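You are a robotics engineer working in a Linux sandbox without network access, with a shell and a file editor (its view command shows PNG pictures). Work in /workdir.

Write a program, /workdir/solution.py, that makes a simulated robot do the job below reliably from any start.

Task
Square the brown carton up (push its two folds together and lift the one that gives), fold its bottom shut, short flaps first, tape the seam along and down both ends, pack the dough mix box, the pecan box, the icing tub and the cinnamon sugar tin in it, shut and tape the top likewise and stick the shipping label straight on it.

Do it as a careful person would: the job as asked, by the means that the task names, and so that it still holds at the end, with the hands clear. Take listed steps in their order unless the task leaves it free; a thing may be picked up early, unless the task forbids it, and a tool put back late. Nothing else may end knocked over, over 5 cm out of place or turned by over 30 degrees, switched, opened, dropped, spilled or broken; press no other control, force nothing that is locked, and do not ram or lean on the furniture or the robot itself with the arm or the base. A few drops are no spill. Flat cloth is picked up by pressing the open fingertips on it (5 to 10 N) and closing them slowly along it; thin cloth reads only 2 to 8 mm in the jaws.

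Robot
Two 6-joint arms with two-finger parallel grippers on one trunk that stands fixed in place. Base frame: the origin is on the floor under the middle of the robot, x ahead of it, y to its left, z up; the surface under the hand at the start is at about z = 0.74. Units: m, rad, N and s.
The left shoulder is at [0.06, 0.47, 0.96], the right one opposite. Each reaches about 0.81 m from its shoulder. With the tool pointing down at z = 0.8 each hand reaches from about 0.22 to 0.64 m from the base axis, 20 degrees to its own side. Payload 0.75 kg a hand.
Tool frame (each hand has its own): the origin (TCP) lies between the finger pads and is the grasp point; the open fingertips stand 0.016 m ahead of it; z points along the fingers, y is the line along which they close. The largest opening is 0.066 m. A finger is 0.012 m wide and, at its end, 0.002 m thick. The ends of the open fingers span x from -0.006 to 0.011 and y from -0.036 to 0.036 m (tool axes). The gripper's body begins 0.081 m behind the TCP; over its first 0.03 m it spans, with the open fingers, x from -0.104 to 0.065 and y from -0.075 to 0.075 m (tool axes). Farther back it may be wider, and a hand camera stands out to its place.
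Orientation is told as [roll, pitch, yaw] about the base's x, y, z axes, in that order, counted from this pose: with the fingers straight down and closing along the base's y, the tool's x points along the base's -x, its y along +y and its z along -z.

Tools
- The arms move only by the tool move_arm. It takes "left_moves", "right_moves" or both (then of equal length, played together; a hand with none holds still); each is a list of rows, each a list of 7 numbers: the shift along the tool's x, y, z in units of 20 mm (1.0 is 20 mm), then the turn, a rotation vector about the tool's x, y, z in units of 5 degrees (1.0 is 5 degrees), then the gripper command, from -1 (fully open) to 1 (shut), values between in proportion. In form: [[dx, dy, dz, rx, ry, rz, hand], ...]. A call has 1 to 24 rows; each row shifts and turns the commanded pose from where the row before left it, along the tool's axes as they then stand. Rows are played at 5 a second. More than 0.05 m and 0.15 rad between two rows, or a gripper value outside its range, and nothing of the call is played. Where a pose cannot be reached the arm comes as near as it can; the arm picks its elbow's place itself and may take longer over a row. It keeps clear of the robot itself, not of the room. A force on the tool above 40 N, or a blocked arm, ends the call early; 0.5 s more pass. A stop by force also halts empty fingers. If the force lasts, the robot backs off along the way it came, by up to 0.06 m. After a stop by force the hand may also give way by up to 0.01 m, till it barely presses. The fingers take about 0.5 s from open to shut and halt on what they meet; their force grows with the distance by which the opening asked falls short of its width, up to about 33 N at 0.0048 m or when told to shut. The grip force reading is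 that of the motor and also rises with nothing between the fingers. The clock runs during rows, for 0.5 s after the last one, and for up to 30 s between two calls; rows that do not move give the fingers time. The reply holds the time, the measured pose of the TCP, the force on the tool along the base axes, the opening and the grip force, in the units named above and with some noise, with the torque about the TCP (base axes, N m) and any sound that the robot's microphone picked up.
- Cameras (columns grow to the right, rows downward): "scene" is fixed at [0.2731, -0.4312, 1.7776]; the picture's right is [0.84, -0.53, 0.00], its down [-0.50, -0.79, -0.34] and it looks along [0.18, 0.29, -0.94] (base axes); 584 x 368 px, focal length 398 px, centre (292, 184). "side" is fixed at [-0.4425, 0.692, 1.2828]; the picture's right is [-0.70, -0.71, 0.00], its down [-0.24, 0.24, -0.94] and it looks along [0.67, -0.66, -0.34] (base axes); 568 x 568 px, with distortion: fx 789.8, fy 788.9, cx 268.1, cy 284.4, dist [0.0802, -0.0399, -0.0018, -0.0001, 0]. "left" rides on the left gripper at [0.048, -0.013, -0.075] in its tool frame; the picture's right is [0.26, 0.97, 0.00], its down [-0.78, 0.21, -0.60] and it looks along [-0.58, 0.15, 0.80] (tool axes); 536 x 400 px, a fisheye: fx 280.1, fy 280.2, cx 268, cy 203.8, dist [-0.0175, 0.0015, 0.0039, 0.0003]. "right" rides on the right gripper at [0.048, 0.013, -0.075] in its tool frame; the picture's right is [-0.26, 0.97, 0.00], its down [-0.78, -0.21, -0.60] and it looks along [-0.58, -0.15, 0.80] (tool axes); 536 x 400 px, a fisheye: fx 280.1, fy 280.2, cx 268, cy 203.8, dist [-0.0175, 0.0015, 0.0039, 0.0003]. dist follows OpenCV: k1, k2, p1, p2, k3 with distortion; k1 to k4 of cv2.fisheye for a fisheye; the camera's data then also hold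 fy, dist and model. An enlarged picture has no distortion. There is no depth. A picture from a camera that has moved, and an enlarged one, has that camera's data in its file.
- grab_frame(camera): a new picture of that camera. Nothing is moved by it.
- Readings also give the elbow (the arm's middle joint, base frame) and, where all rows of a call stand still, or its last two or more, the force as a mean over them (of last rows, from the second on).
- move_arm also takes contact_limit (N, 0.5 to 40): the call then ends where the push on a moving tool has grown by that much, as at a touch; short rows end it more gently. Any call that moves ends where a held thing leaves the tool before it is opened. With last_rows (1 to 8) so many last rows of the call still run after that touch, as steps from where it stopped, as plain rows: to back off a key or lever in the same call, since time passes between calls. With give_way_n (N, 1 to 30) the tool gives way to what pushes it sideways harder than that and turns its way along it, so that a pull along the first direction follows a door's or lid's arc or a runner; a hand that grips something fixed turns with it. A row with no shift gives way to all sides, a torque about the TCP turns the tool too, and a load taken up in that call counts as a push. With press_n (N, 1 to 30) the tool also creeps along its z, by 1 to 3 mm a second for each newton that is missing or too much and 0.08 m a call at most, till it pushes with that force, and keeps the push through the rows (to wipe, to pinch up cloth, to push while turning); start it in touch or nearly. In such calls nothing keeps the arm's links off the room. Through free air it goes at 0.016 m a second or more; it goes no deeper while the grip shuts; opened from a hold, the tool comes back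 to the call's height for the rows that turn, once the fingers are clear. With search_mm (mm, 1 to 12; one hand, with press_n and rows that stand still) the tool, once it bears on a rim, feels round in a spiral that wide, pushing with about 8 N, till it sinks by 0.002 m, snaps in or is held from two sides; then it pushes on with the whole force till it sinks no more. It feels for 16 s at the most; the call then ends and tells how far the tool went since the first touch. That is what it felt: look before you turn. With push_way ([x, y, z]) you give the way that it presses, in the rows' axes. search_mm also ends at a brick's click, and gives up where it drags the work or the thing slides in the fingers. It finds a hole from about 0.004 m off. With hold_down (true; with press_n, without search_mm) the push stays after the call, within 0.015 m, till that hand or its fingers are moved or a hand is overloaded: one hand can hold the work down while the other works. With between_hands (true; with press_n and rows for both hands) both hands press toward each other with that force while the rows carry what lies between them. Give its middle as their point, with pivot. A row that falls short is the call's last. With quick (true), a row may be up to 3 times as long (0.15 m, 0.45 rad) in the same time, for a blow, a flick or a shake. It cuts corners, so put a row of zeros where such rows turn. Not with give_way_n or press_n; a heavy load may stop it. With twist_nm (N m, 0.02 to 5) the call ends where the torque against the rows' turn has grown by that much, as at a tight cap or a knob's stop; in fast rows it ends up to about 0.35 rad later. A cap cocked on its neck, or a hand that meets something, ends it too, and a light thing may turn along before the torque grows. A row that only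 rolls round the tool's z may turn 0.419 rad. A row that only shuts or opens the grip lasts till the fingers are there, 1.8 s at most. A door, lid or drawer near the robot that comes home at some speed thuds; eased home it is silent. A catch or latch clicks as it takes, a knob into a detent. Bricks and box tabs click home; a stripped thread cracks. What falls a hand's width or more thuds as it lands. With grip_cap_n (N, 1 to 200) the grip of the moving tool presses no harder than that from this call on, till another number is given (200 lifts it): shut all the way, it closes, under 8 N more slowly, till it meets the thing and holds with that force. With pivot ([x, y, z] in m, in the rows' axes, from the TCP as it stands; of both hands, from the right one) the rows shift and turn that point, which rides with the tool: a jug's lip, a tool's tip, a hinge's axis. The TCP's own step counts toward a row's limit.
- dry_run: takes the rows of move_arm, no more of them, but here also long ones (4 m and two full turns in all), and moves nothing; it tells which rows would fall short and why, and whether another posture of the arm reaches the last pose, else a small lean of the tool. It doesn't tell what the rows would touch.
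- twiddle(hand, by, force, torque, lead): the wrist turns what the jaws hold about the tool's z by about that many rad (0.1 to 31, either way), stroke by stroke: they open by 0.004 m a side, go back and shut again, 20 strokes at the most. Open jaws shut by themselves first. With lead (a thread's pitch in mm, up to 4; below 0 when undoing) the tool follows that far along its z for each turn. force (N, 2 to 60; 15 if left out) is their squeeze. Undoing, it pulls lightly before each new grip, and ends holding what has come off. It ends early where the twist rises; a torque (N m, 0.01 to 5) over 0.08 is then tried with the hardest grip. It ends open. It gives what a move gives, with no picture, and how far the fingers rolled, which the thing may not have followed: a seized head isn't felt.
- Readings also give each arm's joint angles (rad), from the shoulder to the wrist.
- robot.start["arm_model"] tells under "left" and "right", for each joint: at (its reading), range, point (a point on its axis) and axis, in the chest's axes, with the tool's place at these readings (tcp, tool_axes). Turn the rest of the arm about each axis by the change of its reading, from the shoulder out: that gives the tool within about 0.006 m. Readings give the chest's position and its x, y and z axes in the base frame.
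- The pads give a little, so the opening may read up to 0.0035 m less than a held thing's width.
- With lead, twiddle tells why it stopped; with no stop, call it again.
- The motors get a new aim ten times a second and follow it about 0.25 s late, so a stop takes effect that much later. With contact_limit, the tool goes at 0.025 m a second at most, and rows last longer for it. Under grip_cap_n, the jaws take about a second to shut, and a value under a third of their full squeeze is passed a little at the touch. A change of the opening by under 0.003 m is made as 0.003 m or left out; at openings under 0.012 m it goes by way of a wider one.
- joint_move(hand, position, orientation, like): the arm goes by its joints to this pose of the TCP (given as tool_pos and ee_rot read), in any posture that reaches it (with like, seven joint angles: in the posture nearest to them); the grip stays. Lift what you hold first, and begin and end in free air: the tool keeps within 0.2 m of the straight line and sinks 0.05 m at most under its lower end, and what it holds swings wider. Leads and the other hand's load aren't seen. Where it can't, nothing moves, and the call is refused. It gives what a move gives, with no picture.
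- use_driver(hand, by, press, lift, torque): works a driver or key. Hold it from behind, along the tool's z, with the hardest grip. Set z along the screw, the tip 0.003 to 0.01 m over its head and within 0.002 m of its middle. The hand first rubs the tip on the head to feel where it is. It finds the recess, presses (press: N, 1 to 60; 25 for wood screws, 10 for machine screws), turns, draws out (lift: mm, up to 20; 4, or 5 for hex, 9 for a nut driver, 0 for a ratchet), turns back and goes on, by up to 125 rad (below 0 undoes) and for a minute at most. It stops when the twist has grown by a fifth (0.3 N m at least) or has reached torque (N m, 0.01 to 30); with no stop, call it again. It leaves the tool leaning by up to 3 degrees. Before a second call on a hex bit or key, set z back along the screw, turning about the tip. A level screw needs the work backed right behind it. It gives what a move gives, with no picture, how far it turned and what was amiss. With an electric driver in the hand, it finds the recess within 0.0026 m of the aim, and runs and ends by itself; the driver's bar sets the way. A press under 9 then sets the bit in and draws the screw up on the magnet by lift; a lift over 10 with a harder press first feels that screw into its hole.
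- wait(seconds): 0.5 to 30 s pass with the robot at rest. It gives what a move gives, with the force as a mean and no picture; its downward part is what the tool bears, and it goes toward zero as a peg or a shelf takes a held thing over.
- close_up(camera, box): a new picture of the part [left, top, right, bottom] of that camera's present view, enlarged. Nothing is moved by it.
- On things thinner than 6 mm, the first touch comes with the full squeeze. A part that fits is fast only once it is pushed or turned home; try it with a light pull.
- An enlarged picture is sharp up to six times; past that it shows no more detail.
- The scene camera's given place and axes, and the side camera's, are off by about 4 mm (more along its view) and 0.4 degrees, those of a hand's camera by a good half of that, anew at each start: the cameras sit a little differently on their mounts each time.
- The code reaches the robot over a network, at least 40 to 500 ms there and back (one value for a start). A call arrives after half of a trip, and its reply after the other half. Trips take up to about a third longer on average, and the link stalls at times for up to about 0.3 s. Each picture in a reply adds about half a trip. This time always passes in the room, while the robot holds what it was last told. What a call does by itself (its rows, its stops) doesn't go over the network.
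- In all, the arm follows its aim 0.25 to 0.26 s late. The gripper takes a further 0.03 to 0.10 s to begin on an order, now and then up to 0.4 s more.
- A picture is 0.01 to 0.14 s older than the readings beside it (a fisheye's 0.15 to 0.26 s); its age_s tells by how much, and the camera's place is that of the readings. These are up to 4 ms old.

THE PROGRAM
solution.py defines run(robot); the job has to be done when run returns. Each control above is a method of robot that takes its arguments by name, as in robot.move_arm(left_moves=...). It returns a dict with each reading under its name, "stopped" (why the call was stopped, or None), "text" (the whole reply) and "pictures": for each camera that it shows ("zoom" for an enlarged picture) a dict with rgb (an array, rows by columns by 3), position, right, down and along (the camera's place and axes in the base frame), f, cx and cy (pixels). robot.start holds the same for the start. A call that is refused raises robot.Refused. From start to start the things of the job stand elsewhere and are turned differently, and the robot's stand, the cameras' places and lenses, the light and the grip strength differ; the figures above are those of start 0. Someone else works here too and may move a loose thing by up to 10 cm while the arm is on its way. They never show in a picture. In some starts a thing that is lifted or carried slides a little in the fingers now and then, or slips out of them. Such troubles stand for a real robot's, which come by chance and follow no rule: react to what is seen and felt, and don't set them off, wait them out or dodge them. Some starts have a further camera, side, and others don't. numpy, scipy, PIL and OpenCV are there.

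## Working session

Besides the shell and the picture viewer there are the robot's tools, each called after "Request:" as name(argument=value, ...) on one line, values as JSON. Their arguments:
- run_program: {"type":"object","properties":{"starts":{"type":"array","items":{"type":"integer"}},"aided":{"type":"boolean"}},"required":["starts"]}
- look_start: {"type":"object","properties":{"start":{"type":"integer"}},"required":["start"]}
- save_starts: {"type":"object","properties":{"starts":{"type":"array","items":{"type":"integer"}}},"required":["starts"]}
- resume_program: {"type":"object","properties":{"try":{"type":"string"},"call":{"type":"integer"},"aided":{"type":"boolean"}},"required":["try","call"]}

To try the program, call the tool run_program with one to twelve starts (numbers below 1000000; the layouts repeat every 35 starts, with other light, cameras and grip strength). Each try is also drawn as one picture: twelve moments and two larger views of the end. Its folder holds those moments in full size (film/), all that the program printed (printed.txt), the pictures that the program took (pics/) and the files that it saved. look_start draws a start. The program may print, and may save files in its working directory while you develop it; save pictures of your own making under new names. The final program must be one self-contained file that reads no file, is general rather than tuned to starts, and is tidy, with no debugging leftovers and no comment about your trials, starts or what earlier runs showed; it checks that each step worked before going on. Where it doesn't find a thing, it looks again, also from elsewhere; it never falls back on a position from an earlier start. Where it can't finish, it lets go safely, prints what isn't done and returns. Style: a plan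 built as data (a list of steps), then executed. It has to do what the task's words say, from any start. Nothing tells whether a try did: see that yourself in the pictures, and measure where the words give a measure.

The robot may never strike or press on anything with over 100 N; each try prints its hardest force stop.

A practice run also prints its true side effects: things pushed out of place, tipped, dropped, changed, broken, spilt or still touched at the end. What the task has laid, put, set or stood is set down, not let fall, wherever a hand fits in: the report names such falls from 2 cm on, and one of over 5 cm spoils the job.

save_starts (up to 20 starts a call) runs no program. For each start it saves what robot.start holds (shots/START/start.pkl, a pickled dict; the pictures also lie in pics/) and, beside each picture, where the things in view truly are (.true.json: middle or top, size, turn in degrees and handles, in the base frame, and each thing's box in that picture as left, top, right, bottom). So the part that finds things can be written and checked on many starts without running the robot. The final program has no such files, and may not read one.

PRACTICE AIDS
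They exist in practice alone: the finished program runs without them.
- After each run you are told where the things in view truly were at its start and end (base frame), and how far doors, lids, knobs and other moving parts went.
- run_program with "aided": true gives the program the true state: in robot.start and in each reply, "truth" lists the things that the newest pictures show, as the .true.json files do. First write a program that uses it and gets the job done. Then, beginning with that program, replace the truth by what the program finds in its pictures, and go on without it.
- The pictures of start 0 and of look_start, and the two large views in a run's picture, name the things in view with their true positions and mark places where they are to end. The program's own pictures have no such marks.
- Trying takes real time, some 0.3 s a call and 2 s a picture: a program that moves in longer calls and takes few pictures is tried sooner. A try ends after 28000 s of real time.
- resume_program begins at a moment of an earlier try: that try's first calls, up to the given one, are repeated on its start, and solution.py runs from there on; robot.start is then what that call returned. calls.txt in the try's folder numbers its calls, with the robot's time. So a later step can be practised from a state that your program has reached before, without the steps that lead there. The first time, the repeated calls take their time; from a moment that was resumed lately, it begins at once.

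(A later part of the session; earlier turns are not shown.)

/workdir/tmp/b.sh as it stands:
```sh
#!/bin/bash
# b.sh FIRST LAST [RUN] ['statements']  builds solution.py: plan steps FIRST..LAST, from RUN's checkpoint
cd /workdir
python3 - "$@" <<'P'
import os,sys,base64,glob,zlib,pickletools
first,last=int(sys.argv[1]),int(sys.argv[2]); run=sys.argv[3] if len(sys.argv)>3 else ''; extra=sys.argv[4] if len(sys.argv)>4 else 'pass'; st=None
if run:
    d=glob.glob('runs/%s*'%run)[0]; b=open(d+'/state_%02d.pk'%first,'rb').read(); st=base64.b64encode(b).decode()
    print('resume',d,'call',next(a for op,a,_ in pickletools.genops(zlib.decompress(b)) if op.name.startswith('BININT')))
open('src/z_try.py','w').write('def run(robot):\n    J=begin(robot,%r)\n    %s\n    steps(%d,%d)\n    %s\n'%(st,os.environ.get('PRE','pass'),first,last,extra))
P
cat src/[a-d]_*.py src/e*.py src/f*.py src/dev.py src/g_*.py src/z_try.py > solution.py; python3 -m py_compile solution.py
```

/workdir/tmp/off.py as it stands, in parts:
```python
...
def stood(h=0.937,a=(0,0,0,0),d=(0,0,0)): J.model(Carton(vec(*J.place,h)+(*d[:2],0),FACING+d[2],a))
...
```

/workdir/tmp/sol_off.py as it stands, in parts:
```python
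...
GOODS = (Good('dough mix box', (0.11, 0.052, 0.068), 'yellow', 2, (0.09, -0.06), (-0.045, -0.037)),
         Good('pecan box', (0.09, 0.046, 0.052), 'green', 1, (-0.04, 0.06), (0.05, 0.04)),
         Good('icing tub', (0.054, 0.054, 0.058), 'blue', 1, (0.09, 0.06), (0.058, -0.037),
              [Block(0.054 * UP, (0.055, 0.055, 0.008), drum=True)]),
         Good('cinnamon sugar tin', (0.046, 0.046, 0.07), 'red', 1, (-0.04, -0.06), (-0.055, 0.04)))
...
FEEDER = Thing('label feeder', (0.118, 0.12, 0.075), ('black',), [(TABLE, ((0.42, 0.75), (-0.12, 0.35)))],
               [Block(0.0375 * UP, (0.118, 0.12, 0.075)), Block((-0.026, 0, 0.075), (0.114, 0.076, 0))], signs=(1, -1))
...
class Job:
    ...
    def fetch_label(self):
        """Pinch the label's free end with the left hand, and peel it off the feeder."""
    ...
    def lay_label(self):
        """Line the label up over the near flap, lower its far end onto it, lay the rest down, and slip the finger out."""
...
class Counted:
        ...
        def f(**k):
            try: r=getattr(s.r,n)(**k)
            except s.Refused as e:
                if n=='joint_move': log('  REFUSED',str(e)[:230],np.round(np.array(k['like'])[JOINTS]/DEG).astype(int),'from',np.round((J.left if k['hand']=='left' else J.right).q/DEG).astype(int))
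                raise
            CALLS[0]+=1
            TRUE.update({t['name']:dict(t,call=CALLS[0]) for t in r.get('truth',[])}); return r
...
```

Request:
run_program(starts=[215,229,212])

```text
start 215: the program ran to its end; ended at 1599 s after 994 calls; force stops 0; side effects: none; picture: runs/133_start215/film.png
truly, at the start (base frame, m): brown carton middle [0.501, -0.125, 0.742], turned -102.0 degrees; dough mix box middle [0.433, 0.224, 0.779], turned -92.0 degrees; brown carton inside top [0.452, -0.115, 0.828], turned -102.0 degrees; pecan box middle [0.333, 0.137, 0.771], turned -92.0 degrees; icing tub middle [0.346, 0.256, 0.774], turned -95.0 degrees; cinnamon sugar tin middle [0.423, 0.109, 0.78], turned -95.0 degrees; shipping label middle [0.571, 0.173, 0.815], turned -115.0 degrees; brown carton front bottom flap middle [0.404, -0.104, 0.742], turned to 0.0 degrees (shut 90.0, open 0.0); brown carton left bottom flap middle [0.415, -0.071, 0.749], turned to 0.0 degrees (shut 90.0, open 0.0); brown carton back bottom flap middle [0.369, -0.271, 0.752], turned to 0.0 degrees (shut 90.0, open 0.0); brown carton left wall middle [0.508, -0.091, 0.749], turned to 2.0 degrees (shut 90.0, open 0.0); brown carton back wall middle [0.465, -0.291, 0.752], turned to 178.0 degrees (shut 90.0, open 0.0); brown carton left top flap middle [0.601, -0.11, 0.749], turned to 0.0 degrees (shut 90.0, open 0.0); brown carton front top flap middle [0.597, -0.145, 0.742], turned to 0.0 degrees (shut 90.0, open 0.0); packing board middle [0.384, 0.185, 0.742], turned -95.0 degrees; brown carton back top flap middle [0.562, -0.312, 0.752], turned to 0.0 degrees (shut 90.0, open 0.0)
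truly, at the end (base frame, m): brown carton middle [0.456, -0.123, 0.797], turned -44.0 degrees; dough mix box middle [0.399, -0.251, 0.781], turned 136.0 degrees; brown carton inside top [0.396, -0.186, 0.748], turned -44.0 degrees; pecan box middle [0.385, -0.126, 0.773], turned 136.0 degrees; icing tub middle [0.33, -0.172, 0.776], turned -145.0 degrees; cinnamon sugar tin middle [0.462, -0.204, 0.782], turned 37.0 degrees; shipping label middle [0.571, 0.173, 0.815], turned -115.0 degrees; brown carton back top flap middle [0.362, -0.214, 0.853], turned to 90.1 degrees (shut 90.0, open 0.0); brown carton back wall middle [0.332, -0.245, 0.797], turned to 88.6 degrees (shut 90.0, open 0.0); brown carton right top flap middle [0.451, -0.238, 0.849], turned to 90.0 degrees (shut 90.0, open 0.0); brown carton right wall middle [0.482, -0.269, 0.797], turned to 91.4 degrees (shut 90.0, open 0.0); red tape gun middle [0.507, -0.566, 0.769], turned 2.0 degrees; brown carton left top flap middle [0.337, -0.13, 0.849], turned to 90.0 degrees (shut 90.0, open 0.0); brown carton front top flap middle [0.426, -0.154, 0.853], turned to 90.3 degrees (shut 90.0, open 0.0); brown carton back bottom flap middle [0.362, -0.214, 0.742], turned to 90.0 degrees (shut 90.0, open 0.0); packing board middle [0.384, 0.185, 0.742], turned -95.0 degrees
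truly, parts that move: brown carton front bottom flap turns from 90 (shut) to 0 (open) degrees: 0 at the start, -0.7 to 90.3 on the way, 90 at the end; brown carton left bottom flap turns from 90 (shut) to 0 (open) degrees: 0 at the start, -0.2 to 105.1 on the way, 89.7 at the end; brown carton back bottom flap turns from 90 (shut) to 0 (open) degrees: 0 at the start, -16 to 90.3 on the way, 90 at the end; brown carton left wall turns from 90 (shut) to 0 (open) degrees: 2 at the start, 2 to 135 on the way, 91.4 at the end; brown carton back wall turns from 90 (shut) to 0 (open) degrees: 178 at the start, 45 to 178 on the way, 88.6 at the end; brown carton left top flap turns from 90 (shut) to 0 (open) degrees: 0 at the start, 0 to 103.9 on the way, 90 at the end; brown carton front top flap turns from 90 (shut) to 0 (open) degrees: 0 at the start, -47.1 to 90.3 on the way, 90.3 at the end; brown carton back top flap turns from 90 (shut) to 0 (open) degrees: 0 at the start, -52.2 to 90.3 on the way, 90.1 at the end
Could not stick the label on: the left hand has no free way within its reach.
Not done: stick the label on; press the label down.

start 229: the program ran to its end; ended at 1575 s after 1036 calls; force stops 0; side effects: none; picture: runs/133_start229/film.png
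truly, at the start (base frame, m): dough mix box middle [0.367, 0.116, 0.779], turned 95.0 degrees; brown carton inside top [0.432, -0.152, 0.828], turned -96.0 degrees; pecan box middle [0.456, 0.214, 0.771], turned 95.0 degrees; icing tub middle [0.458, 0.094, 0.774], turned 92.0 degrees; cinnamon sugar tin middle [0.364, 0.231, 0.78], turned 92.0 degrees; shipping label middle [0.641, 0.115, 0.815], turned -105.0 degrees; brown carton left bottom flap middle [0.39, -0.113, 0.749], turned to 0.0 degrees (shut 90.0, open 0.0); brown carton front bottom flap middle [0.383, -0.147, 0.742], turned to 0.0 degrees (shut 90.0, open 0.0); brown carton left wall middle [0.485, -0.123, 0.749], turned to 2.0 degrees (shut 90.0, open 0.0); brown carton back bottom flap middle [0.364, -0.316, 0.752], turned to 0.0 degrees (shut 90.0, open 0.0); packing board middle [0.412, 0.161, 0.742], turned 92.0 degrees; brown carton right bottom flap middle [0.364, -0.351, 0.745], turned to -0.0 degrees (shut 90.0, open 0.0); brown carton back wall middle [0.463, -0.327, 0.752], turned to 178.0 degrees (shut 90.0, open 0.0); brown carton left top flap middle [0.579, -0.133, 0.749], turned to 0.0 degrees (shut 90.0, open 0.0); brown carton right wall middle [0.459, -0.362, 0.745], turned to 2.0 degrees (shut 90.0, open 0.0); brown carton front top flap middle [0.579, -0.168, 0.742], turned to 0.0 degrees (shut 90.0, open 0.0)
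truly, at the end (base frame, m): brown carton middle [0.478, -0.115, 0.797], turned -43.0 degrees; dough mix box middle [0.417, -0.237, 0.781], turned 137.0 degrees; brown carton inside top [0.419, -0.178, 0.748], turned -43.0 degrees; pecan box middle [0.412, -0.106, 0.773], turned -40.0 degrees; icing tub middle [0.353, -0.159, 0.776], turned -11.0 degrees; cinnamon sugar tin middle [0.478, -0.187, 0.782], turned 136.0 degrees; shipping label middle [0.389, -0.205, 0.855], turned -134.0 degrees; brown carton back top flap middle [0.386, -0.207, 0.853], turned to 90.1 degrees (shut 90.0, open 0.0); brown carton back wall middle [0.356, -0.238, 0.797], turned to 88.6 degrees (shut 90.0, open 0.0); brown carton right top flap middle [0.475, -0.23, 0.849], turned to 89.9 degrees (shut 90.0, open 0.0); brown carton right wall middle [0.506, -0.26, 0.797], turned to 91.4 degrees (shut 90.0, open 0.0); red tape gun middle [0.541, -0.562, 0.769], turned 5.0 degrees; brown carton left top flap middle [0.359, -0.123, 0.849], turned to 89.9 degrees (shut 90.0, open 0.0); brown carton front top flap middle [0.449, -0.146, 0.853], turned to 90.2 degrees (shut 90.0, open 0.0); brown carton back bottom flap middle [0.386, -0.207, 0.742], turned to 90.0 degrees (shut 90.0, open 0.0); brown carton right bottom flap middle [0.475, -0.23, 0.745], turned to 89.7 degrees (shut 90.0, open 0.0)
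truly, parts that move: brown carton left bottom flap turns from 90 (shut) to 0 (open) degrees: 0 at the start, 0 to 104 on the way, 89.7 at the end; brown carton front bottom flap turns from 90 (shut) to 0 (open) degrees: 0 at the start, -0.6 to 90.3 on the way, 90 at the end; brown carton left wall turns from 90 (shut) to 0 (open) degrees: 2 at the start, 2 to 135 on the way, 91.4 at the end; brown carton back bottom flap turns from 90 (shut) to 0 (open) degrees: 0 at the start, -26 to 90.3 on the way, 90 at the end; brown carton right bottom flap turns from 90 (shut) to 0 (open) degrees: -0 at the start, -0 to 99.3 on the way, 89.7 at the end; brown carton back wall turns from 90 (shut) to 0 (open) degrees: 178 at the start, 45 to 178 on the way, 88.6 at the end; brown carton left top flap turns from 90 (shut) to 0 (open) degrees: 0 at the start, 0 to 106.2 on the way, 89.9 at the end; brown carton right wall turns from 90 (shut) to 0 (open) degrees: 2 at the start, 2 to 135 on the way, 91.4 at the end
The carton is packed, taped and labelled.

start 212: the program ran to its end; ended at 1578 s after 1132 calls; force stops 0; side effects: none; picture: runs/133_start212/film.png
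truly, at the start (base frame, m): brown carton middle [0.46, -0.185, 0.742], turned -90.0 degrees; dough mix box middle [0.332, 0.044, 0.779], turned 105.0 degrees; brown carton inside top [0.41, -0.185, 0.828], turned -90.0 degrees; pecan box middle [0.402, 0.156, 0.771], turned 105.0 degrees; icing tub middle [0.425, 0.039, 0.774], turned 102.0 degrees; cinnamon sugar tin middle [0.308, 0.157, 0.78], turned 102.0 degrees; shipping label middle [0.564, 0.06, 0.815], turned -90.0 degrees; packing board middle [0.368, 0.096, 0.742], turned 102.0 degrees; brown carton front bottom flap middle [0.361, -0.185, 0.742], turned to 0.0 degrees (shut 90.0, open 0.0); brown carton left bottom flap middle [0.365, -0.15, 0.749], turned to 0.0 degrees (shut 90.0, open 0.0); label feeder middle [0.59, 0.06, 0.777], turned -90.0 degrees; brown carton back bottom flap middle [0.361, -0.355, 0.752], turned to 0.0 degrees (shut 90.0, open 0.0); brown carton left wall middle [0.46, -0.15, 0.749], turned to 2.0 degrees (shut 90.0, open 0.0); brown carton back wall middle [0.46, -0.355, 0.752], turned to 178.0 degrees (shut 90.0, open 0.0); brown carton right bottom flap middle [0.365, -0.39, 0.745], turned to -0.0 degrees (shut 90.0, open 0.0); brown carton right wall middle [0.46, -0.39, 0.745], turned to 2.0 degrees (shut 90.0, open 0.0)
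truly, at the end (base frame, m): brown carton middle [0.459, -0.12, 0.797], turned -44.0 degrees; dough mix box middle [0.398, -0.248, 0.781], turned 139.0 degrees; brown carton inside top [0.399, -0.182, 0.748], turned -44.0 degrees; pecan box middle [0.39, -0.12, 0.773], turned -41.0 degrees; icing tub middle [0.332, -0.17, 0.776], turned 0.0 degrees; cinnamon sugar tin middle [0.456, -0.195, 0.782], turned -145.0 degrees; shipping label middle [0.374, -0.21, 0.855], turned -134.0 degrees; brown carton back top flap middle [0.365, -0.211, 0.853], turned to 90.1 degrees (shut 90.0, open 0.0); brown carton back wall middle [0.335, -0.242, 0.797], turned to 88.7 degrees (shut 90.0, open 0.0); brown carton right top flap middle [0.454, -0.235, 0.849], turned to 89.9 degrees (shut 90.0, open 0.0); brown carton right wall middle [0.484, -0.266, 0.797], turned to 91.3 degrees (shut 90.0, open 0.0); red tape gun middle [0.49, -0.615, 0.769], turned 10.0 degrees; brown carton left top flap middle [0.34, -0.127, 0.849], turned to 89.9 degrees (shut 90.0, open 0.0); brown carton front top flap middle [0.429, -0.151, 0.853], turned to 90.2 degrees (shut 90.0, open 0.0); brown carton back bottom flap middle [0.365, -0.211, 0.742], turned to 90.0 degrees (shut 90.0, open 0.0); brown carton right bottom flap middle [0.454, -0.235, 0.745], turned to 89.7 degrees (shut 90.0, open 0.0)
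truly, parts that move: brown carton front bottom flap turns from 90 (shut) to 0 (open) degrees: 0 at the start, -1.4 to 90.3 on the way, 90 at the end; brown carton left bottom flap turns from 90 (shut) to 0 (open) degrees: 0 at the start, 0 to 103 on the way, 89.7 at the end; brown carton back bottom flap turns from 90 (shut) to 0 (open) degrees: 0 at the start, -26.3 to 90.3 on the way, 90 at the end; brown carton left wall turns from 90 (shut) to 0 (open) degrees: 2 at the start, 2 to 135 on the way, 91.3 at the end; brown carton back wall turns from 90 (shut) to 0 (open) degrees: 178 at the start, 45 to 178 on the way, 88.7 at the end; brown carton right bottom flap turns from 90 (shut) to 0 (open) degrees: -0 at the start, -0 to 94.9 on the way, 89.7 at the end; brown carton right wall turns from 90 (shut) to 0 (open) degrees: 2 at the start, 2 to 135 on the way, 91.3 at the end; brown carton left top flap turns from 90 (shut) to 0 (open) degrees: 0 at the start, -0.9 to 103.8 on the way, 89.9 at the end
The carton is packed, taped and labelled.
```

```bash
cd /workdir; cp solution.py tmp/final_v1.py; for d in runs/129* runs/133*; do echo $d $(ls -lt --time-style=full-iso $d | awk 'NR>1{print substr($7,1,8)}' | sed -n '1p;$p') $(ls $d/pics | wc -l) $(wc -l < $d/calls.txt); done; ls runs/133_start212; sed -n 849,955p src/f_steps.py
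```

```text
runs/129_start112 02:04:30 00:00:00 336 1096
runs/129_start128 02:04:23 00:00:00 342 1082
runs/129_start132 02:03:13 00:00:00 304 955
runs/129_start135 02:06:48 00:00:00 354 1173
runs/129_start136 01:54:13 00:00:00 156 562
runs/129_start145 02:03:13 00:00:00 494 1215
runs/133_start212 04:51:22 00:00:00 284 1132
runs/133_start215 04:50:07 00:00:00 276 994
runs/133_start229 04:49:50 00:00:00 274 1036
calls.txt
film
film.png
pics
printed.txt
solution.py
    def fetch_label(self):
        """Pinch the label's free end with the left hand, and peel it off the feeder."""
        arms, hand = self.arms, self.left

        def plan(foot, facing):
            def path(skew, side, pitch):
                back, rise = -heading(facing), 0.024 * np.sin(pitch * DEG)
                at = holding(foot + turn(UP, facing) @ LABEL_GRIP, turn(UP, facing) @ label_grasp(skew, side, pitch), jaw(0.03))
                return ([at.but(0.06 * UP - 0.05 * at.R[:, 2], grip=OPEN), at.but(0.02 * back), at, at.but(rise * UP, grip=SHUT)]
                        + [at.but(up * UP + out * back, grip=SHUT) for up, out in ((0.03, 0), (0.055, 0.02), (0.1, 0.04), (0.16, 0.04))])

            return arms.choose(hand, path, options, touch=(FEEDER.name,), gap=0.01)

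        if len(hand.load):
            return
        self.look()
        layings = arms.ways(hand, self.laying, choices((0, 12, -12, 24, -24, -36, -48), (1, -1), LABEL_PITCHES), **LAYING)
        holds = {way.option[:2]: way.merit for way in reversed(layings)}
        options = [(cost - merit, *hold, pitch) for hold, merit in holds.items() for cost, pitch in choices((20, 30, 40))]
        self.park(self.right)
        way = self.reach_for(hand, FEEDER, plan)
        note('label', way)
        for pose in way.poses[1:3]:
            self.go(hand, pose, step=0.008)
            arms.settle(hand)
        arms.play({hand: [way.poses[3]] * 4})
        see('pinched', 'scene', hand.p, 0.12)
        hold = self.label_hold = way.option[:2]
        hand.carry(np.array([(*(TIP + vec(ahead, 0, -0.3 * ahead) @ label_grasp(*hold, 0)), 0.04) for ahead in (0.03, 0.07)]))
        self.go(hand, way.poses[4:], step=0.005)
        self.seen = True

    def laying(self, skew, side, pitch, turned=0, shift=0):
        """The left hand's way with the label: down on an arc round its far end, and back out."""
        R = turn(UP, self.box.facing - 90 + turned) @ label_grasp(skew, side, pitch)
        arc = [0.1 * heading(angle)[:2] + (-0.057, 0.003) for angle in np.linspace(pitch + LABEL_DROOP, 10, 4)]
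        track = [arc[0] + (0, 0.075), arc[0] + (0, 0.028), *arc, (0.093, 0.02), (0.103, 0.08)]
        return [holding(self.box.at(along, LABEL_ACROSS, up) + shift, R, SHUT) for along, up in track]

    def lay_label(self):
        """Line the label up over the near flap, lower its far end onto it, lay the rest down, and slip the finger out."""
        arms, hand = self.arms, self.left
        options = [(cost, *self.label_hold, pitch) for cost, pitch in choices(LABEL_PITCHES)]
        way, = self.approach(lambda: [arms.choose(hand, self.laying, options, **LAYING)])
        box, turned, shift = self.box, 0, np.zeros(3)
        meant = way.poses[1].p + way.poses[1].R @ TIP - 0.014 * leaning(box.u, 90 - way.option[2])
        for _ in range(4):
            poses = self.laying(*way.option, turned, shift)
            self.go(hand, poses[1], step=0.01)
            arms.settle(hand)
            found = self.eyes.label(meant, box.facing - 90, way.option[2] + LABEL_DROOP)
            if found is None:
                hand.carry()
                raise Unfinished('the label is not in the hand')
            off, askew = meant - found[0], box.facing - 90 - found[1]
            if abs(askew) < 1.5 and np.linalg.norm(off) < 0.003:
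                break
            turned, shift = turned + askew, shift + off
        self.go(hand, poses[2:-2], step=0.005)
        see('laid', 'scene', box.c, 0.16)
        self.eyes.labelled = True
        hand.carry()
        arms.grip(hand, jaw(0.012))
        self.go(hand, poses[-2].but(grip=hand.goal.grip), step=0.004)
        self.go(hand, poses[-1].but(grip=hand.goal.grip))

    def smooth_label(self):
        """Press the label on from end to end, and check that it is straight."""
        arms, hand = self.arms, self.right

        def path(lean, side):
            box = self.box
            R = frame(leaning(-box.u, lean), x=side * box.u)
            return [holding(box.at(along, LABEL_ACROSS, up), R, jaw(0.04)) for along, up in (
                (-0.038, 0.08), (-0.038, 0.016), (0, 0.016), (0.038, 0.016), (0.038, 0.08))]

        way, = self.approach(lambda: [arms.choose(hand, path, choices((15, 25, 5, 35), (1, -1)), touch=('carton', 'flaps'))])
        for pose in way.poses[1:4]:
            self.go(hand, pose, step=0.01)
            arms.settle(hand, within=0.003)
            if arms.feel(hand, -UP, 0.026) is None:
                raise Unfinished('the label is not felt')
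            self.go(hand, [hand.goal.but(push=-10 * UP)] * 5)
            see('pressed', None)
            self.go(hand, pose, step=0.01)
        self.go(hand, way.poses[4])
        self.park(*arms.hands)
        found = self.eyes.label(self.box.at(0.057, LABEL_ACROSS, 0.005), self.box.facing - 90, 0)
        if found is None or abs(found[1] + 90 - self.box.facing) > 6:
            raise Unfinished('the label does not lie straight on the carton')

    def let_go(self):
        """Put down whatever the hands still hold, open them and take them away."""
        self.holding_shut = False
        self.withdraw()
        for hand in self.arms.hands:
            if hand.weight and self.held[hand][0] is GUN:
                self.return_gun()
            elif hand.weight:
                self.set_aside(hand)
            hand.carry()
            self.arms.grip(hand, OPEN)
            self.park(hand)
```

View /workdir/runs/133_start215/film.png

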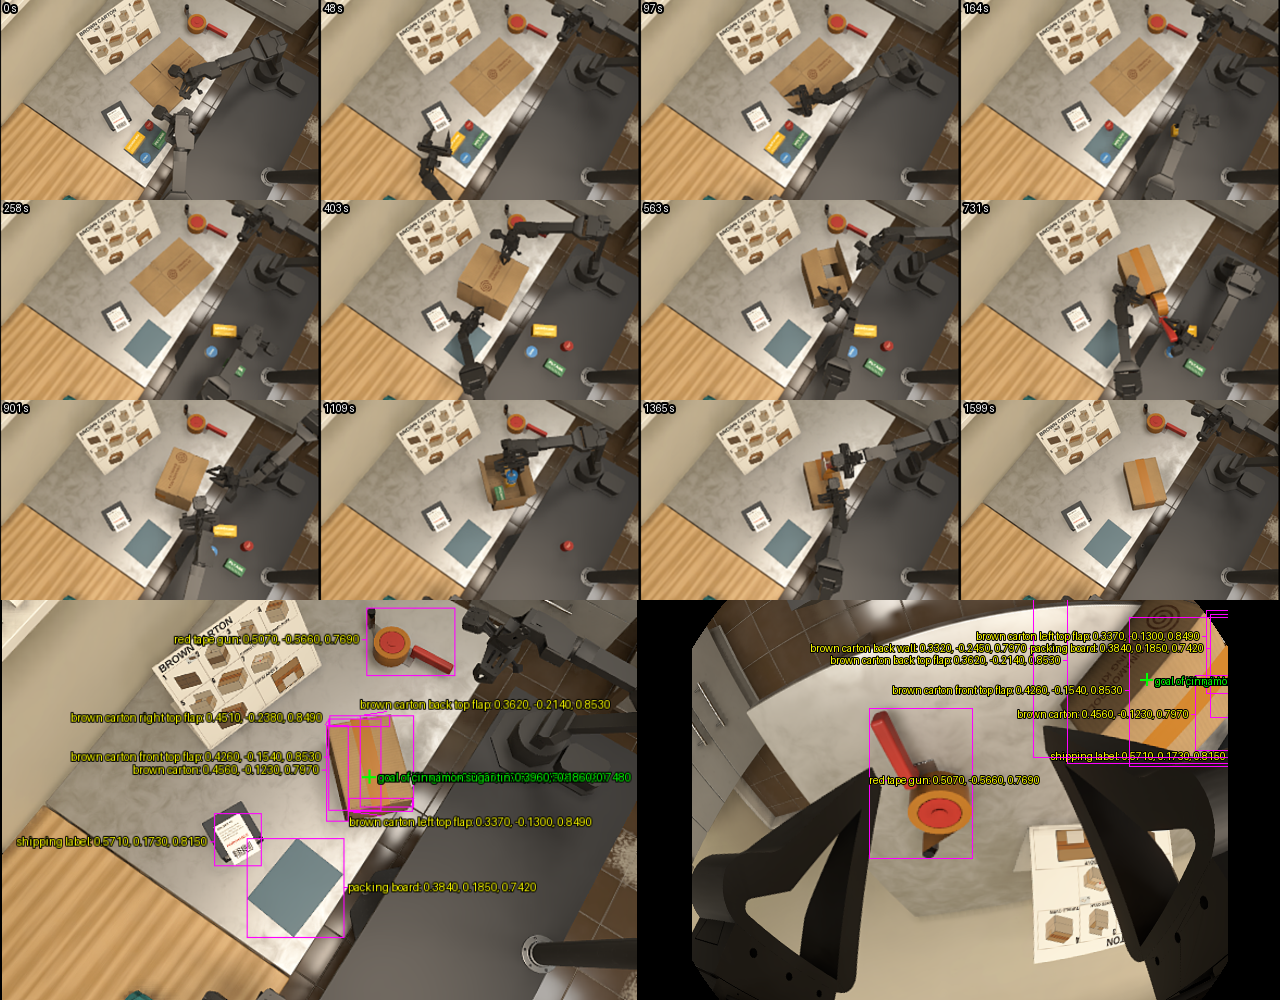

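```bash
cd /workdir; for d in runs/11[2-4]* runs/12[3-9]* runs/13[0-3]*; do echo $d $(stat -c %y $d/film.png | cut -c12-19) $(stat -c %y $d/solution.py | cut -c12-19) $(wc -l < $d/calls.txt); done; sed -n 563,668p src/f_steps.py
```

```text
runs/112_start13 00:00:00 21:25:56 1098
runs/113_start101 00:00:00 21:30:26 343
runs/113_start102 00:00:00 21:30:28 976
runs/113_start103 00:00:00 21:30:28 322
runs/113_start104 00:00:00 21:31:02 976
runs/113_start105 00:00:00 21:30:58 392
runs/113_start106 00:00:00 21:30:28 679
runs/114_start103 00:00:00 22:01:24 289
runs/123_start106 00:00:00 22:45:24 646
runs/124_start43 00:00:00 23:07:21 323
runs/124_start45 00:00:00 23:07:49 252
runs/124_start47 00:00:00 23:07:23 355
runs/124_start58 00:00:00 23:07:22 856
runs/124_start67 00:00:00 23:07:19 994
runs/125_start58 00:00:00 23:44:46 620
runs/126_start58 00:00:00 00:13:07 591
runs/127_start45 00:00:00 00:27:51 321
runs/127_start47 00:00:00 00:27:53 330
runs/127_start48 00:00:00 00:27:52 397
runs/127_start53 00:00:00 00:27:53 380
runs/128_start115 00:00:00 00:54:17 1076
runs/128_start125 00:00:00 00:54:16 1065
runs/128_start128 00:00:00 00:54:48 807
runs/128_start135 00:00:00 00:54:17 435
runs/128_start140 00:00:00 00:54:48 1104
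runs/128_start145 00:00:00 00:54:17 448
runs/129_start112 00:00:00 01:31:37 1096
runs/129_start128 00:00:00 01:30:48 1082
runs/129_start132 00:00:00 01:30:50 955
runs/129_start135 00:00:00 01:30:49 1173
runs/129_start136 00:00:00 01:30:49 562
runs/129_start145 00:00:00 01:31:43 1215
runs/130_start135 00:00:00 02:16:19 1353
runs/131_start135 00:00:00 02:59:03 1164
runs/132_start135 00:00:00 03:43:04 1079
runs/133_start212 00:00:00 04:05:30 1132
runs/133_start215 00:00:00 04:05:31 994
runs/133_start229 00:00:00 04:05:30 1036
            raise Unfinished('the long flaps do not stay spread')

    def reach_for(self, hand, thing, plan):
        """Hover over a thing and look again, till it is still where it was seen last. Returns the way down to it."""
        way, moved = plan(*self.eyes.places[thing.name]), np.inf
        for _ in range(5):
            self.arms.enter(way)
            if moved < 0.012:
                self.arms.settle(hand, within=0.003)
                return way
            before = self.eyes.places[thing.name][0]
            foot, facing = self.eyes.again(thing, hand)
            way, moved = plan(foot, facing), np.linalg.norm(foot - before)
            if moved > 0.004: log('   MOVED', thing.name, foot - before)
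        raise Unfinished('the %s does not stay in its place' % thing.name)

    def check_grip(self, hand, thing, width):
        if not -0.008 < hand.width - width < 0.005:
            raise Unfinished('the %s is not in the %s hand' % (thing.name, hand.name))

    def pick(self, hand, good, leans):
        """Take one of the goods from where it stands."""
        arms, height = self.arms, good.size[2] - 0.02
        if hand.weight:
            return

        def grasp(lean):
            return frame(leaning(vec(1, 0, 0), lean), x=vec(1, 0, 0))

        def plan(foot, facing):
            def path(lean, yaw):
                down = holding(foot + height * UP, turn(UP, facing + yaw) @ grasp(lean), OPEN)
                return [down.but(-0.08 * down.R[:, 2]), down.but(-0.03 * down.R[:, 2]), down, down.but(0.09 * UP, grip=SHUT)]

            yaws = range(0, 360, 30 if good.round else 180)
            return arms.choose(hand, path, [(0.06 * k, lean, yaw) for k, lean in enumerate(leans) for yaw in yaws],
                               touch=(good.name,), ignore=('carton',) if isinstance(self.box, Sleeve) else (), gap=0.01)

        way = self.reach_for(hand, good, plan)
        self.go(hand, way.poses[1], step=0.012)
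        arms.settle(hand)
        self.go(hand, way.poses[2], step=0.008)
        arms.play({hand: [hand.goal.but(grip=SHUT)] * 7}, grip_cap_n=20)
        self.check_grip(hand, good, good.size[1])
        del self.room[good.name]
        R = grasp(way.option[0])
        self.held[hand] = good, R
        sole = TIP - height * UP @ R
        spots = [vec(x, 0, z) for x in np.linspace(-0.5, 0.5, 3) * (good.size[0] - good.size[1]) for z in (0.026, good.size[2] - 0.024)]
        hand.carry(np.array([(*(sole + spot @ R), good.size[1] / 2) for spot in spots]), good.weight, sole)
        self.go(hand, way.poses[3], step=0.012)
        self.check_grip(hand, good, good.size[1])

    def put(self, way, good):
        """Go down a way with one of the goods till it stands, let go, and go back up."""
        arms, hand = self.arms, way.hand
        arms.settle(hand, within=0.003)
        self.go(hand, way.poses[1:], step=0.01)
        self.check_grip(hand, good, good.size[1])
        if arms.feel(hand, -UP, 0.04) is None:
            raise Unfinished('the %s finds nothing to stand on' % good.name)
        hand.carry()
        arms.grip(hand, jaw(good.size[1] + 0.012), grip_cap_n=200)
        self.go(hand, [pose.but(grip=hand.goal.grip) for pose in way.poses[-2::-1]], step=0.015)
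        arms.grip(hand, OPEN)

    def set_aside(self, hand):
        """Stand what a hand holds on its waiting place on the deck."""
        good, grasp = self.held[hand]

        def path(yaw):
            down = holding(good.waiting + 0.012 * UP, turn(UP, yaw) @ grasp, SHUT, offset=hand.point)
            return [down.but(0.09 * UP), down.but(0.04 * UP), down]

        way = self.arms.choose(hand, path, [(0, yaw) for yaw in range(0, 360, 30)], touch=('stand',), width=good.size[1])
        self.arms.enter(way)
        self.put(way, good)
        self.eyes.note(good, good.waiting, way.option[0])

    def relay(self, good):
        """Bring one of the goods out of the carton's way, and within the right hand's reach."""
        if self.eyes.places[good.name][0][2] != DECK:
            self.pick(self.left, good, (15, -15, 25, -25, 35, -35, 45, -45))
            self.set_aside(self.left)

    def pack(self, good):
        """Set one of the goods into its quarter of the carton, tilted so that the hand keeps to the middle."""
        hand, (along, across) = self.right, good.berth
        self.park(self.left)
        self.pick(hand, good, (-12,))
        grasp = self.held[hand][1]

        def path(tilt):
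            def pose(part, height):
                R = turn(box.u, -np.sign(across) * tilt * part) @ turn(UP, box.facing + 90 * np.sign(along)) @ grasp
                return holding(box.at(along * (0.6 + 0.4 * part), across * part, height - WALL), R, SHUT, offset=hand.point)

            box = self.box
            return [pose(0.3, WALL + FLAP + 0.03), pose(0.5, 0.14), pose(1, 0.09), pose(1, 0.026)]

        def plan():
            return [self.arms.choose(hand, path, choices((12, 15, 9)), touch=('carton',), gap=0.005, width=good.size[1])]

        self.seen = not self.attempt
        self.put(*self.approach(plan), good)
        see('packed', 'scene')
```

```bash
cd /workdir; cat > tmp/lab.txt <<'E'
for g in GOODS: J.room.pop(g.name,None)
stood(0.853,(90,90,90,90),(0.005,0,0)); J.seen=True; f=E.places[FEEDER.name]; OUT.append(str((np.round(f[0][:2],3),round(f[1]))))
J.fetch_label(); J.lay_label()
E
tmp/b.sh 0 21; cp solution.py tmp/sol_off.py; W=600 WHY=1 SOL=sol_off.py timeout 550 python3 tmp/off.py "$(cat tmp/lab.txt)" | cut -c1-200
```

```text
0 (array([0.59, 0.01]), 0) label (0,1,40)3.8 approach (0,1,25)2.0 |201 lay_label:2003 go:1209 move:1204 0s
1 (array([0.539, 0.051]), -25) label (0,1,20)4.0 approach (0,1,25)2.0 |201 lay_label:2003 go:1209 move:1204 0s
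2 (array([0.59, 0.06]), 0) label (0,1,40)3.9 approach (0,1,25)2.0 |201 lay_label:2003 go:1209 move:1204 0s
3 (array([0.582, 0.186]), 10) label (0,1,20)4.0 approach (0,1,25)2.0 |201 lay_label:2003 go:1209 move:1204 0s
4 (array([0.602, 0.275]), 16) label (0,1,20)4.0 approach (0,1,25)2.0 |201 lay_label:2003 go:1209 move:1204 0s
5 (array([0.595, 0.162]), -25) label (0,1,20)3.7 approach (0,1,25)2.0 |200 lay_label:2003 go:1209 move:1204 0s
6 (array([0.54, 0.21]), 0) label (0,1,20)4.0 approach (0,1,25)2.0 |201 lay_label:2003 go:1209 move:1204 0s
7 (array([0.579, 0.178]), -8) label (0,1,20)4.0 approach (0,1,25)2.0 |199 lay_label:2003 go:1209 move:1204 0s
8 (array([0.617, 0.09 ]), 34) label (-36,1,30)2.8 approach (-36,1,40)1.1 |199 lay_label:2003 go:1209 move:1204 0s
9 (array([0.644, 0.183]), 31) label (0,1,40)3.6 approach (0,1,25)2.0 |198 lay_label:2003 go:1209 move:1204 0s
10 (array([0.571, 0.036]), -1) label (0,1,40)3.9 approach (0,1,25)2.0 |201 lay_label:2003 go:1209 move:1204 0s
11 (array([0.54, 0.11]), 0) label (0,1,20)4.0 approach (0,1,25)2.0 |201 lay_label:2003 go:1209 move:1204 0s
12 (array([0.535, 0.113]), 15) label (0,1,40)3.9 approach (0,1,25)2.0 |201 lay_label:2003 go:1209 move:1204 0s
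13 (array([0.625, 0.119]), 3) label (0,1,20)4.0 approach (0,1,25)2.0 |200 lay_label:2003 go:1209 move:1204 0s
14 (array([0.547, 0.064]), -7) label (0,1,30)3.9 approach (0,1,25)2.0 |201 lay_label:2003 go:1209 move:1204 0s
15 (array([0.54, 0.06]), 0) label (0,1,40)3.9 approach (0,1,25)2.0 |201 lay_label:2003 go:1209 move:1204 0s
16 (array([0.629, 0.171]), 8) label (0,1,20)4.0 approach (0,1,25)2.0 |201 lay_label:2003 go:1209 move:1204 0s
17 (array([0.59, 0.16]), 0) label (0,1,20)4.0 approach (0,1,25)2.0 |201 lay_label:2003 go:1209 move:1204 0s
18 (array([ 0.598, -0.009]), -26) label (0,1,30)3.8 approach (0,1,25)2.0 |200 lay_label:2003 go:1209 move:1204 0s
19 (array([0.666, 0.108]), -15) label (0,1,20)3.9 approach (0,1,25)1.9 |197 lay_label:2003 go:1209 move:1204 0s
20 (array([0.58 , 0.044]), -9) label (0,1,40)3.9 approach (0,1,25)2.0 |201 lay_label:2003 go:1209 move:1204 0s
21 (array([0.546, 0.242]), 5) label (0,1,20)4.0 approach (0,1,25)2.0 |201 lay_label:2003 go:1209 move:1204 0s
22 (array([0.604, 0.07 ]), -34) label (0,1,20)3.3 approach (0,1,25)2.0 |201 lay_label:2003 go:1209 move:1204 0s
23 (array([0.574, 0.119]), -16) label (0,1,20)4.0 approach (0,1,25)2.0 |201 lay_label:2003 go:1209 move:1204 0s
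24 (array([0.55 , 0.171]), -9) label (0,1,20)4.0 approach (0,1,25)2.0 |201 lay_label:2003 go:1209 move:1204 0s
25 (array([0.544, 0.097]), 10) label (0,1,40)3.9 approach (0,1,25)2.0 |201 lay_label:2003 go:1209 move:1204 0s
26 (array([0.538, 0.206]), 0) label (0,1,20)4.0 approach (0,1,25)2.0 |201 lay_label:2003 go:1209 move:1204 0s
27 (array([0.64, 0.21]), 0) label (0,1,20)3.9 approach (0,1,25)1.9 |197 lay_label:2003 go:1209 move:1204 0s
28 (array([0.559, 0.118]), 0) label (0,1,20)4.0 approach (0,1,25)2.0 |201 lay_label:2003 go:1209 move:1204 0s
29 (array([0.568, 0.129]), 25) label (0,1,30)3.9 approach (0,1,25)2.0 |199 lay_label:2003 go:1209 move:1204 0s
30 (array([0.671, 0.078]), -5) label (0,1,20)3.6 approach (0,1,25)1.6 |199 lay_label:2003 go:1209 move:1204 0s
31 (array([0.607, 0.025]), 4) label (0,1,40)3.5 approach (0,1,25)1.9 |197 lay_label:2003 go:1209 move:1204 0s
32 (array([0.585, 0.028]), 9) label (0,1,40)3.0 approach (0,1,25)2.0 |201 lay_label:2003 go:1209 move:1204 0s
33 (array([0.59, 0.11]), 0) label (0,1,20)4.0 approach (0,1,25)2.0 |201 lay_label:2003 go:1209 move:1204 0s
34 (array([0.603, 0.103]), -24) label (0,1,20)4.0 approach (0,1,25)2.0 |199 lay_label:2003 go:1209 move:1204 0s
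```

```bash
cd /workdir; tail -n 52 runs/133_start215/calls.txt | cut -c1-110; ls runs/133_start215/pics | grep png | tail -12; cat src/e3_eyes.py
```

```text
943 1518.0 s move_arm
944 1520.6 s move_arm
945 1522.5 s joint_move
946 1524.3 s joint_move
947 1525.7 s joint_move
948 1526.0 s close_up
949 1528.1 s joint_move
950 1529.9 s joint_move
951 1531.2 s wait
952 1531.6 s grab_frame
953 1533.6 s joint_move
954 1534.9 s wait
955 1535.3 s grab_frame
956 1537.5 s joint_move
957 1538.8 s move_arm
958 1541.7 s move_arm
959 1544.3 s move_arm
960 1546.2 s joint_move
961 1548.0 s joint_move
962 1549.4 s joint_move
963 1549.8 s close_up
964 1551.8 s joint_move
965 1553.6 s joint_move
966 1555.0 s wait
967 1555.3 s grab_frame
968 1557.3 s joint_move
969 1558.6 s wait
970 1559.0 s grab_frame
971 1561.2 s joint_move
972 1562.5 s move_arm
973 1565.2 s move_arm
974 1567.8 s move_arm
975 1569.7 s joint_move
976 1571.5 s joint_move
977 1572.9 s joint_move
978 1573.3 s close_up
979 1575.3 s joint_move
980 1577.1 s joint_move
981 1578.5 s wait
982 1578.8 s grab_frame
983 1580.8 s joint_move
984 1582.2 s wait
985 1582.5 s grab_frame
986 1584.7 s joint_move
987 1586.0 s move_arm
988 1588.9 s move_arm
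989 1591.7 s move_arm
990 1593.0 s move_arm
991 1594.8 s joint_move
992 1596.6 s joint_move
993 1597.9 s move_arm
994 1599.3 s joint_move
959_zoom.png
964_left.png
967_right.png
973_left.png
974_zoom.png
978_left.png
979_zoom.png
985_left.png
986_zoom.png
989_left.png
990_zoom.png
997_zoom.png


BOARD, DECK = TABLE + 0.005, 0.833
LENS, GAZE = vec(0.048, 0, -0.075), vec(-0.27, 0, 0.96)
SURVEY_SPOTS = (0.43, -0.3), (0.43, 0.12), (0.75, -0.1)


class Thing:
    """A rigid thing: its size, where it may be, the blocks that fill it, and the colours and blocks that it is known by."""

    def __init__(self, name, size, colours, grounds, blocks=None, shown=None, signs=(), headings=(-30, 0, 30), least=0.3):
        self.name, self.size, self.colours, self.grounds = name, vec(*size), colours, grounds
        self.signs, self.headings, self.least = signs, headings, least
        self.round = size[0] == size[1]
        self.blocks = blocks or [Block(size[2] / 2 * UP, size, drum=self.round)]
        self.shown = shown or self.blocks


class Good(Thing):
    """A thing to be packed, with its weight, its waiting place on the robot's deck and its berth in the carton."""

    def __init__(self, name, size, colour, weight, waiting, berth, shown=None):
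        grounds = (BOARD, ((0.2, 0.6), (-0.1, 0.48))), (DECK, ((-0.12, 0.17), (-0.2, 0.2)))
        super().__init__(name, size, (colour,), grounds, shown=shown, headings=(0,) if size[0] == size[1] else (-60, 0, 60))
        self.weight, self.waiting, self.berth = weight, vec(*waiting, DECK), berth


GOODS = (Good('dough mix box', (0.11, 0.052, 0.068), 'yellow', 2, (0.09, -0.06), (-0.045, -0.037)),
         Good('pecan box', (0.09, 0.046, 0.052), 'green', 1, (-0.04, 0.06), (0.05, 0.04)),
         Good('icing tub', (0.054, 0.054, 0.058), 'blue', 1, (0.09, 0.06), (0.058, -0.037),
              [Block(0.054 * UP, (0.055, 0.055, 0.008), drum=True)]),
         Good('cinnamon sugar tin', (0.046, 0.046, 0.07), 'red', 1, (-0.04, -0.06), (-0.055, 0.04)))
FLAT = Thing('carton', (0.281, 0.41, 0.012), ('card',), [(TABLE, ((0.25, 0.65), (-0.5, 0.05)))],
             [Block(0.006 * UP, (0.281, 0.402, 0.011)), Block(0.006 * UP, (WALL, 0.411, 0.011))])
FEEDER = Thing('label feeder', (0.118, 0.12, 0.075), ('black',), [(TABLE, ((0.42, 0.75), (-0.12, 0.35)))],
               [Block(0.0375 * UP, (0.118, 0.12, 0.075)), Block((-0.026, 0, 0.075), (0.114, 0.076, 0))], signs=(1, -1))
GUN_BLOCKS = [Block((0.0365, 0.008, 0.029), (0.11, 0.11, 0.05), drum=True), Block((-0.087, -0.017, 0.029), (0.132, 0.02, 0.034)),
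              Block((0.125, -0.04, 0.029), (0.07, 0.05, 0.058))]
GUN = Thing('tape gun', (0.31, 0.13, 0.058), ('orange', 'red'), [(TABLE, ((0.3, 0.7), (-0.85, -0.3))), (TABLE, ((0.2, 0.7), (-0.45, 0.15)))],
            GUN_BLOCKS, GUN_BLOCKS[:2], headings=range(-180, 180, 30), least=0.42)


def around(point, radius):
    return [(value - radius, value + radius) for value in point[:2]]


def locate(thing, views, level, region):
    """The foot and the heading of a thing on a level within x and y limits, or None where the pictures don't show it."""
    rough = spot(views, thing.colours, level + 0.8 * thing.size[2], 0.58 * thing.size[:2].min(), 0.032 * (-1 in thing.signs), region)
    reach = np.linalg.norm(thing.size)
    crops = [Crop(view, evidence(view, thing.colours), rough, 0.8 * reach) for view in views]
    steps = 0.08 * reach, 0.08 * reach, 10 * (not thing.round)
    x, seen, gainsaid, _ = fit(crops, laid(thing.shown, level), [(*rough[:2], a) for a in thing.headings], steps, thing.signs)
    if seen < 0.6 or gainsaid > 0.25: log('  ', thing.name, x, '%.2f %.2f' % (seen, gainsaid))
    return (vec(*x[:2], level), x[2]) if seen > thing.least and gainsaid < 0.42 else None


def fit_sleeve(crops, prior):
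    def sleeve(x, y, facing, angle):
        return Sleeve((x, y), facing, np.clip(angle, 1, 140), prior.beyond)

    guesses = [(*prior.at(along)[:2], prior.facing, angle) for along in (0, -0.06, 0.06) for angle in (90, 45, 5)]
    x, *shares = fit(crops, lambda *x: [wall.corners() for wall in sleeve(*x).walls()], guesses, (0.02, 0.02, 8, 10))
    return sleeve(*x), *shares


def fit_carton(crops, prior):
    def carton(x, y, facing, *angles):
        return Carton((x, y, prior.c[2]), facing, np.clip(angles, -90, 95))

    def shape(shear, *numbers):
        box = carton(*numbers)
        skew = np.eye(3) + np.tan(shear * DEG) * np.outer(box.v, box.u)
        return [(block.corners() - box.c) @ skew + box.c for block in box.walls() + box.flaps()]

    guesses = [(0, *prior.c[:2], prior.facing + turned, *prior.angles.values()) for turned in (0, -20, 20)]
    guesses.append((0, *prior.c[:2], prior.facing, 30, 30, 30, 30))
    x, *shares = fit(crops, shape, guesses, (4, 0.02, 0.02, 8, 16, 16, 16, 16), pull=vec(8, 0, 0, 0, 8, 8, 8, 8))
    return carton(*x[1:]), *shares


class Eyes:
    """Finds the things of the job, and keeps the arms' picture of the room up to date."""

    def __init__(self, arms):
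        self.arms, self.room, self.cameras = arms, arms.room, Cameras(arms)
        self.places, self.edge, self.views, self.labelled = {}, None, [], False

    def park(self, *hands):
        for hand in hands:
            self.arms.travel(hand, PARK)

    def survey(self):
        """Look at the table from several postures, learn how far hands and cameras are from their readings, and take stock."""
        arms, cameras = self.arms, self.cameras
        self.room['unknown'] = [Block((0.45, 0, 0.79), (0.7, 1.6, 0.12)), Block((0.8, 0, 0.95), (0.36, 1.6, 0.6))]
        self.park(*arms.hands)
        shots = [cameras.shoot('scene', vec(x, y, TABLE), 0.2) for x, y in SURVEY_SPOTS]
        for hand in arms.hands:
            for q in SURVEY:
                arms.travel(hand, q)
                shots.append(cameras.shoot(hand.name))
            self.park(hand)
        shots.append(cameras.shoot('right'))
        self.shots = shots
        if not cameras.calibrate(shots):
            raise Unfinished('the pictures do not agree with each other')
        views = [cameras.develop(shot) for shot in shots]
        grid, pale = votes(views, ('pale', 'card'), TABLE, ((0.15, 0.45), (-0.6, 0.4)))
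        self.edge = grid[0, 3 + np.argmax(pale.mean(0)[6:] - pale.mean(0)[:-6]), 0]
        self.furnish()
        for thing in (FLAT, GUN, FEEDER, *GOODS):
            self.find(thing, arms.right if thing in (FLAT, GUN) else arms.left, *thing.grounds, views=views)
        self.note_board()
        del self.room['unknown']

    def note_board(self):
        middle = np.mean([self.places[good.name][0] for good in GOODS], axis=0)
        self.room['board'] = [Block(-0.003 * UP, (0.21, 0.16, 0.005)).moved(middle, self.places[GOODS[0].name][1] - 3)]

    def furnish(self):
        """Put the table into the room, and keep the arms from its far part, where the leaflet stands."""
        self.room['table'] = [Block((self.edge + 0.5, 0, TABLE - 0.1), (1.02, 3, 0.2))]
        self.room['leaflet'] = [Block((self.edge + 0.62, 0, 0.85), (0.4, 1.6, 0.9), turn(vec(0, 1, 0), 20))]

    def peek(self, hand, point, distance, sides):
        """A picture of a point by a hand's camera, from the first of some sides that the arm can look from."""
        def path(side, lean, more):
            R = frame(leaning(heading(side), lean), x=heading(side))
            return [holding(point, R, OPEN, offset=LENS + (distance + more) * GAZE)]

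        self.arms.enter(self.arms.choose(hand, path, choices(sides, (35, 50, 20, 65), (0, 0.05, -0.05)), gap=0.04))
        return self.cameras.look(hand.name)

    def find(self, thing, hand, *grounds, views=None):
        """Locate a thing on the first of some grounds that shows it; where none does, a hand looks from elsewhere."""
        for side in (None, 180, 180 - 50 * hand.side, 180 + 50 * hand.side):
            for level, region in grounds:
                middle, radius = vec(*np.mean(region, axis=1), level), np.ptp(region, axis=1).max() / 2 + thing.size.max() / 2
                try:
                    near = self.cameras.look(hand.name) if side is None and not views else side and self.peek(
                        hand, middle, 0.32, (side, side + 25, side - 25, 90 * hand.side))
                except Unfinished:
                    continue
                found = locate(thing, [near, self.cameras.look('scene', middle, radius)] if near else views, level, region)
                if found:
                    return self.note(thing, *found)
        raise Unfinished('the %s is not to be seen' % thing.name)

    def note(self, thing, foot, facing):
        self.places[thing.name] = foot, facing
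        self.room[thing.name] = [block.moved(foot, facing) for block in thing.blocks]
        return foot, facing

    def again(self, thing, hand):
        """Locate a thing where it was last seen, or else anywhere that it may have got to."""
        foot = self.places[thing.name][0]
        return self.find(thing, hand, (foot[2], around(foot, 0.12)), *thing.grounds)

    def watch(self, point, radius, free):
        """Pictures of a point from above and by both hands; those that are free look from their own sides."""
        self.park(*free)
        views = self.views = [self.cameras.look('scene', point, radius)]
        for hand in self.arms.hands:
            if hand in free and not len(hand.load):
                with contextlib.suppress(Unfinished):
                    views.append(self.peek(hand, point, 0.46, hand.side * vec(130, 115, 145)))
            elif np.linalg.norm(hand.p + hand.R @ LENS - point) > 0.24 and not len(hand.load):
                views.append(self.cameras.look(hand.name))
        crops = [Crop(view, evidence(view, ('card', 'orange')), point, 1.1 * radius) for view in views]
        for crop in crops:
            before_brown = (crop.ground[..., 0] < self.edge) | (crop.ground[..., 1] > 0.2)
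            crop.values[before_brown & (crop.values > 0)] = 0
        return crops, views

    def carton(self, free, *priors):
        """The carton seen anew, lying or standing, as the one of some earlier states that suits the pictures best."""
        crops, views = self.watch(np.mean([prior.middle() for prior in priors], axis=0), max(prior.RADIUS for prior in priors), free)
        fits = [(fit_sleeve if isinstance(prior, Sleeve) else fit_carton)(crops, prior) for prior in priors]
        found, seen, gainsaid, missed = min(fits, key=lambda result: 2 * result[2] + result[3])
        for f in fits: keep(type(f[0]).__name__, views, np.r_[f[0].c[:2], f[0].facing, f[0].angle if isinstance(f[0], Sleeve) else list(f[0].angles.values())], *f[1:])
        if any(not hand.weight for hand in free) and (seen < 0.3 or gainsaid > (0.3 if self.labelled else 0.15) or missed > 0.36):
            raise Unfinished('the carton is not to be seen as it should be')
        return found

    def taped(self, box):
        """Whether the last look at the carton showed tape all along its seam."""
        grid = np.array([[box.at(along, across, 0.004) for across in np.linspace(-0.01, 0.01, 9)] for along in np.linspace(-0.11, 0.11, 23)])
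        orange = np.array([cv2.remap(view.masks['orange'].astype(np.float32), view.project(grid).astype(np.float32), None,
                                     cv2.INTER_LINEAR).mean(1) for view in self.views])
        log('   seam', *(''.join('%d' % (9 * v) for v in row) for row in orange))
        return np.mean(orange.max(0) > 0.5) > 0.9

    def label(self, edge, facing, droop):
        """The middle of the label's near end and its heading, as it lies on the carton or droops over it; None if it isn't there."""
        def shape(x, y, facing, droop):
            ahead, aside = heading(facing), 0.039 * heading(facing + 90)
            bends = np.cumsum([vec(x, y, edge[2])] + [0.0385 * leaning(-ahead, 90 - part * droop) for part in (0.75, 1, 1.1)], axis=0)
            return [np.array([a - aside, a + aside, b - aside, b + aside]) for a, b in zip(bends, bends[1:])]

        middle = np.concatenate(shape(*edge[:2], facing, droop)).mean(0)
        view = self.cameras.look('scene', middle, 0.15)
        white = view.masks['pale'].astype(np.float32) - (view.masks['card'] | view.masks['orange'])
        x, seen, gainsaid, _ = fit([Crop(view, white, middle, 0.1)], shape, [(*edge[:2], facing, droop)], (0.008, 0.008, 6, droop / 5))
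        keep('label', [view], x, seen, gainsaid)
        return (vec(*x[:2], edge[2]), x[2]) if seen > 0.5 and gainsaid < 0.1 else None
```

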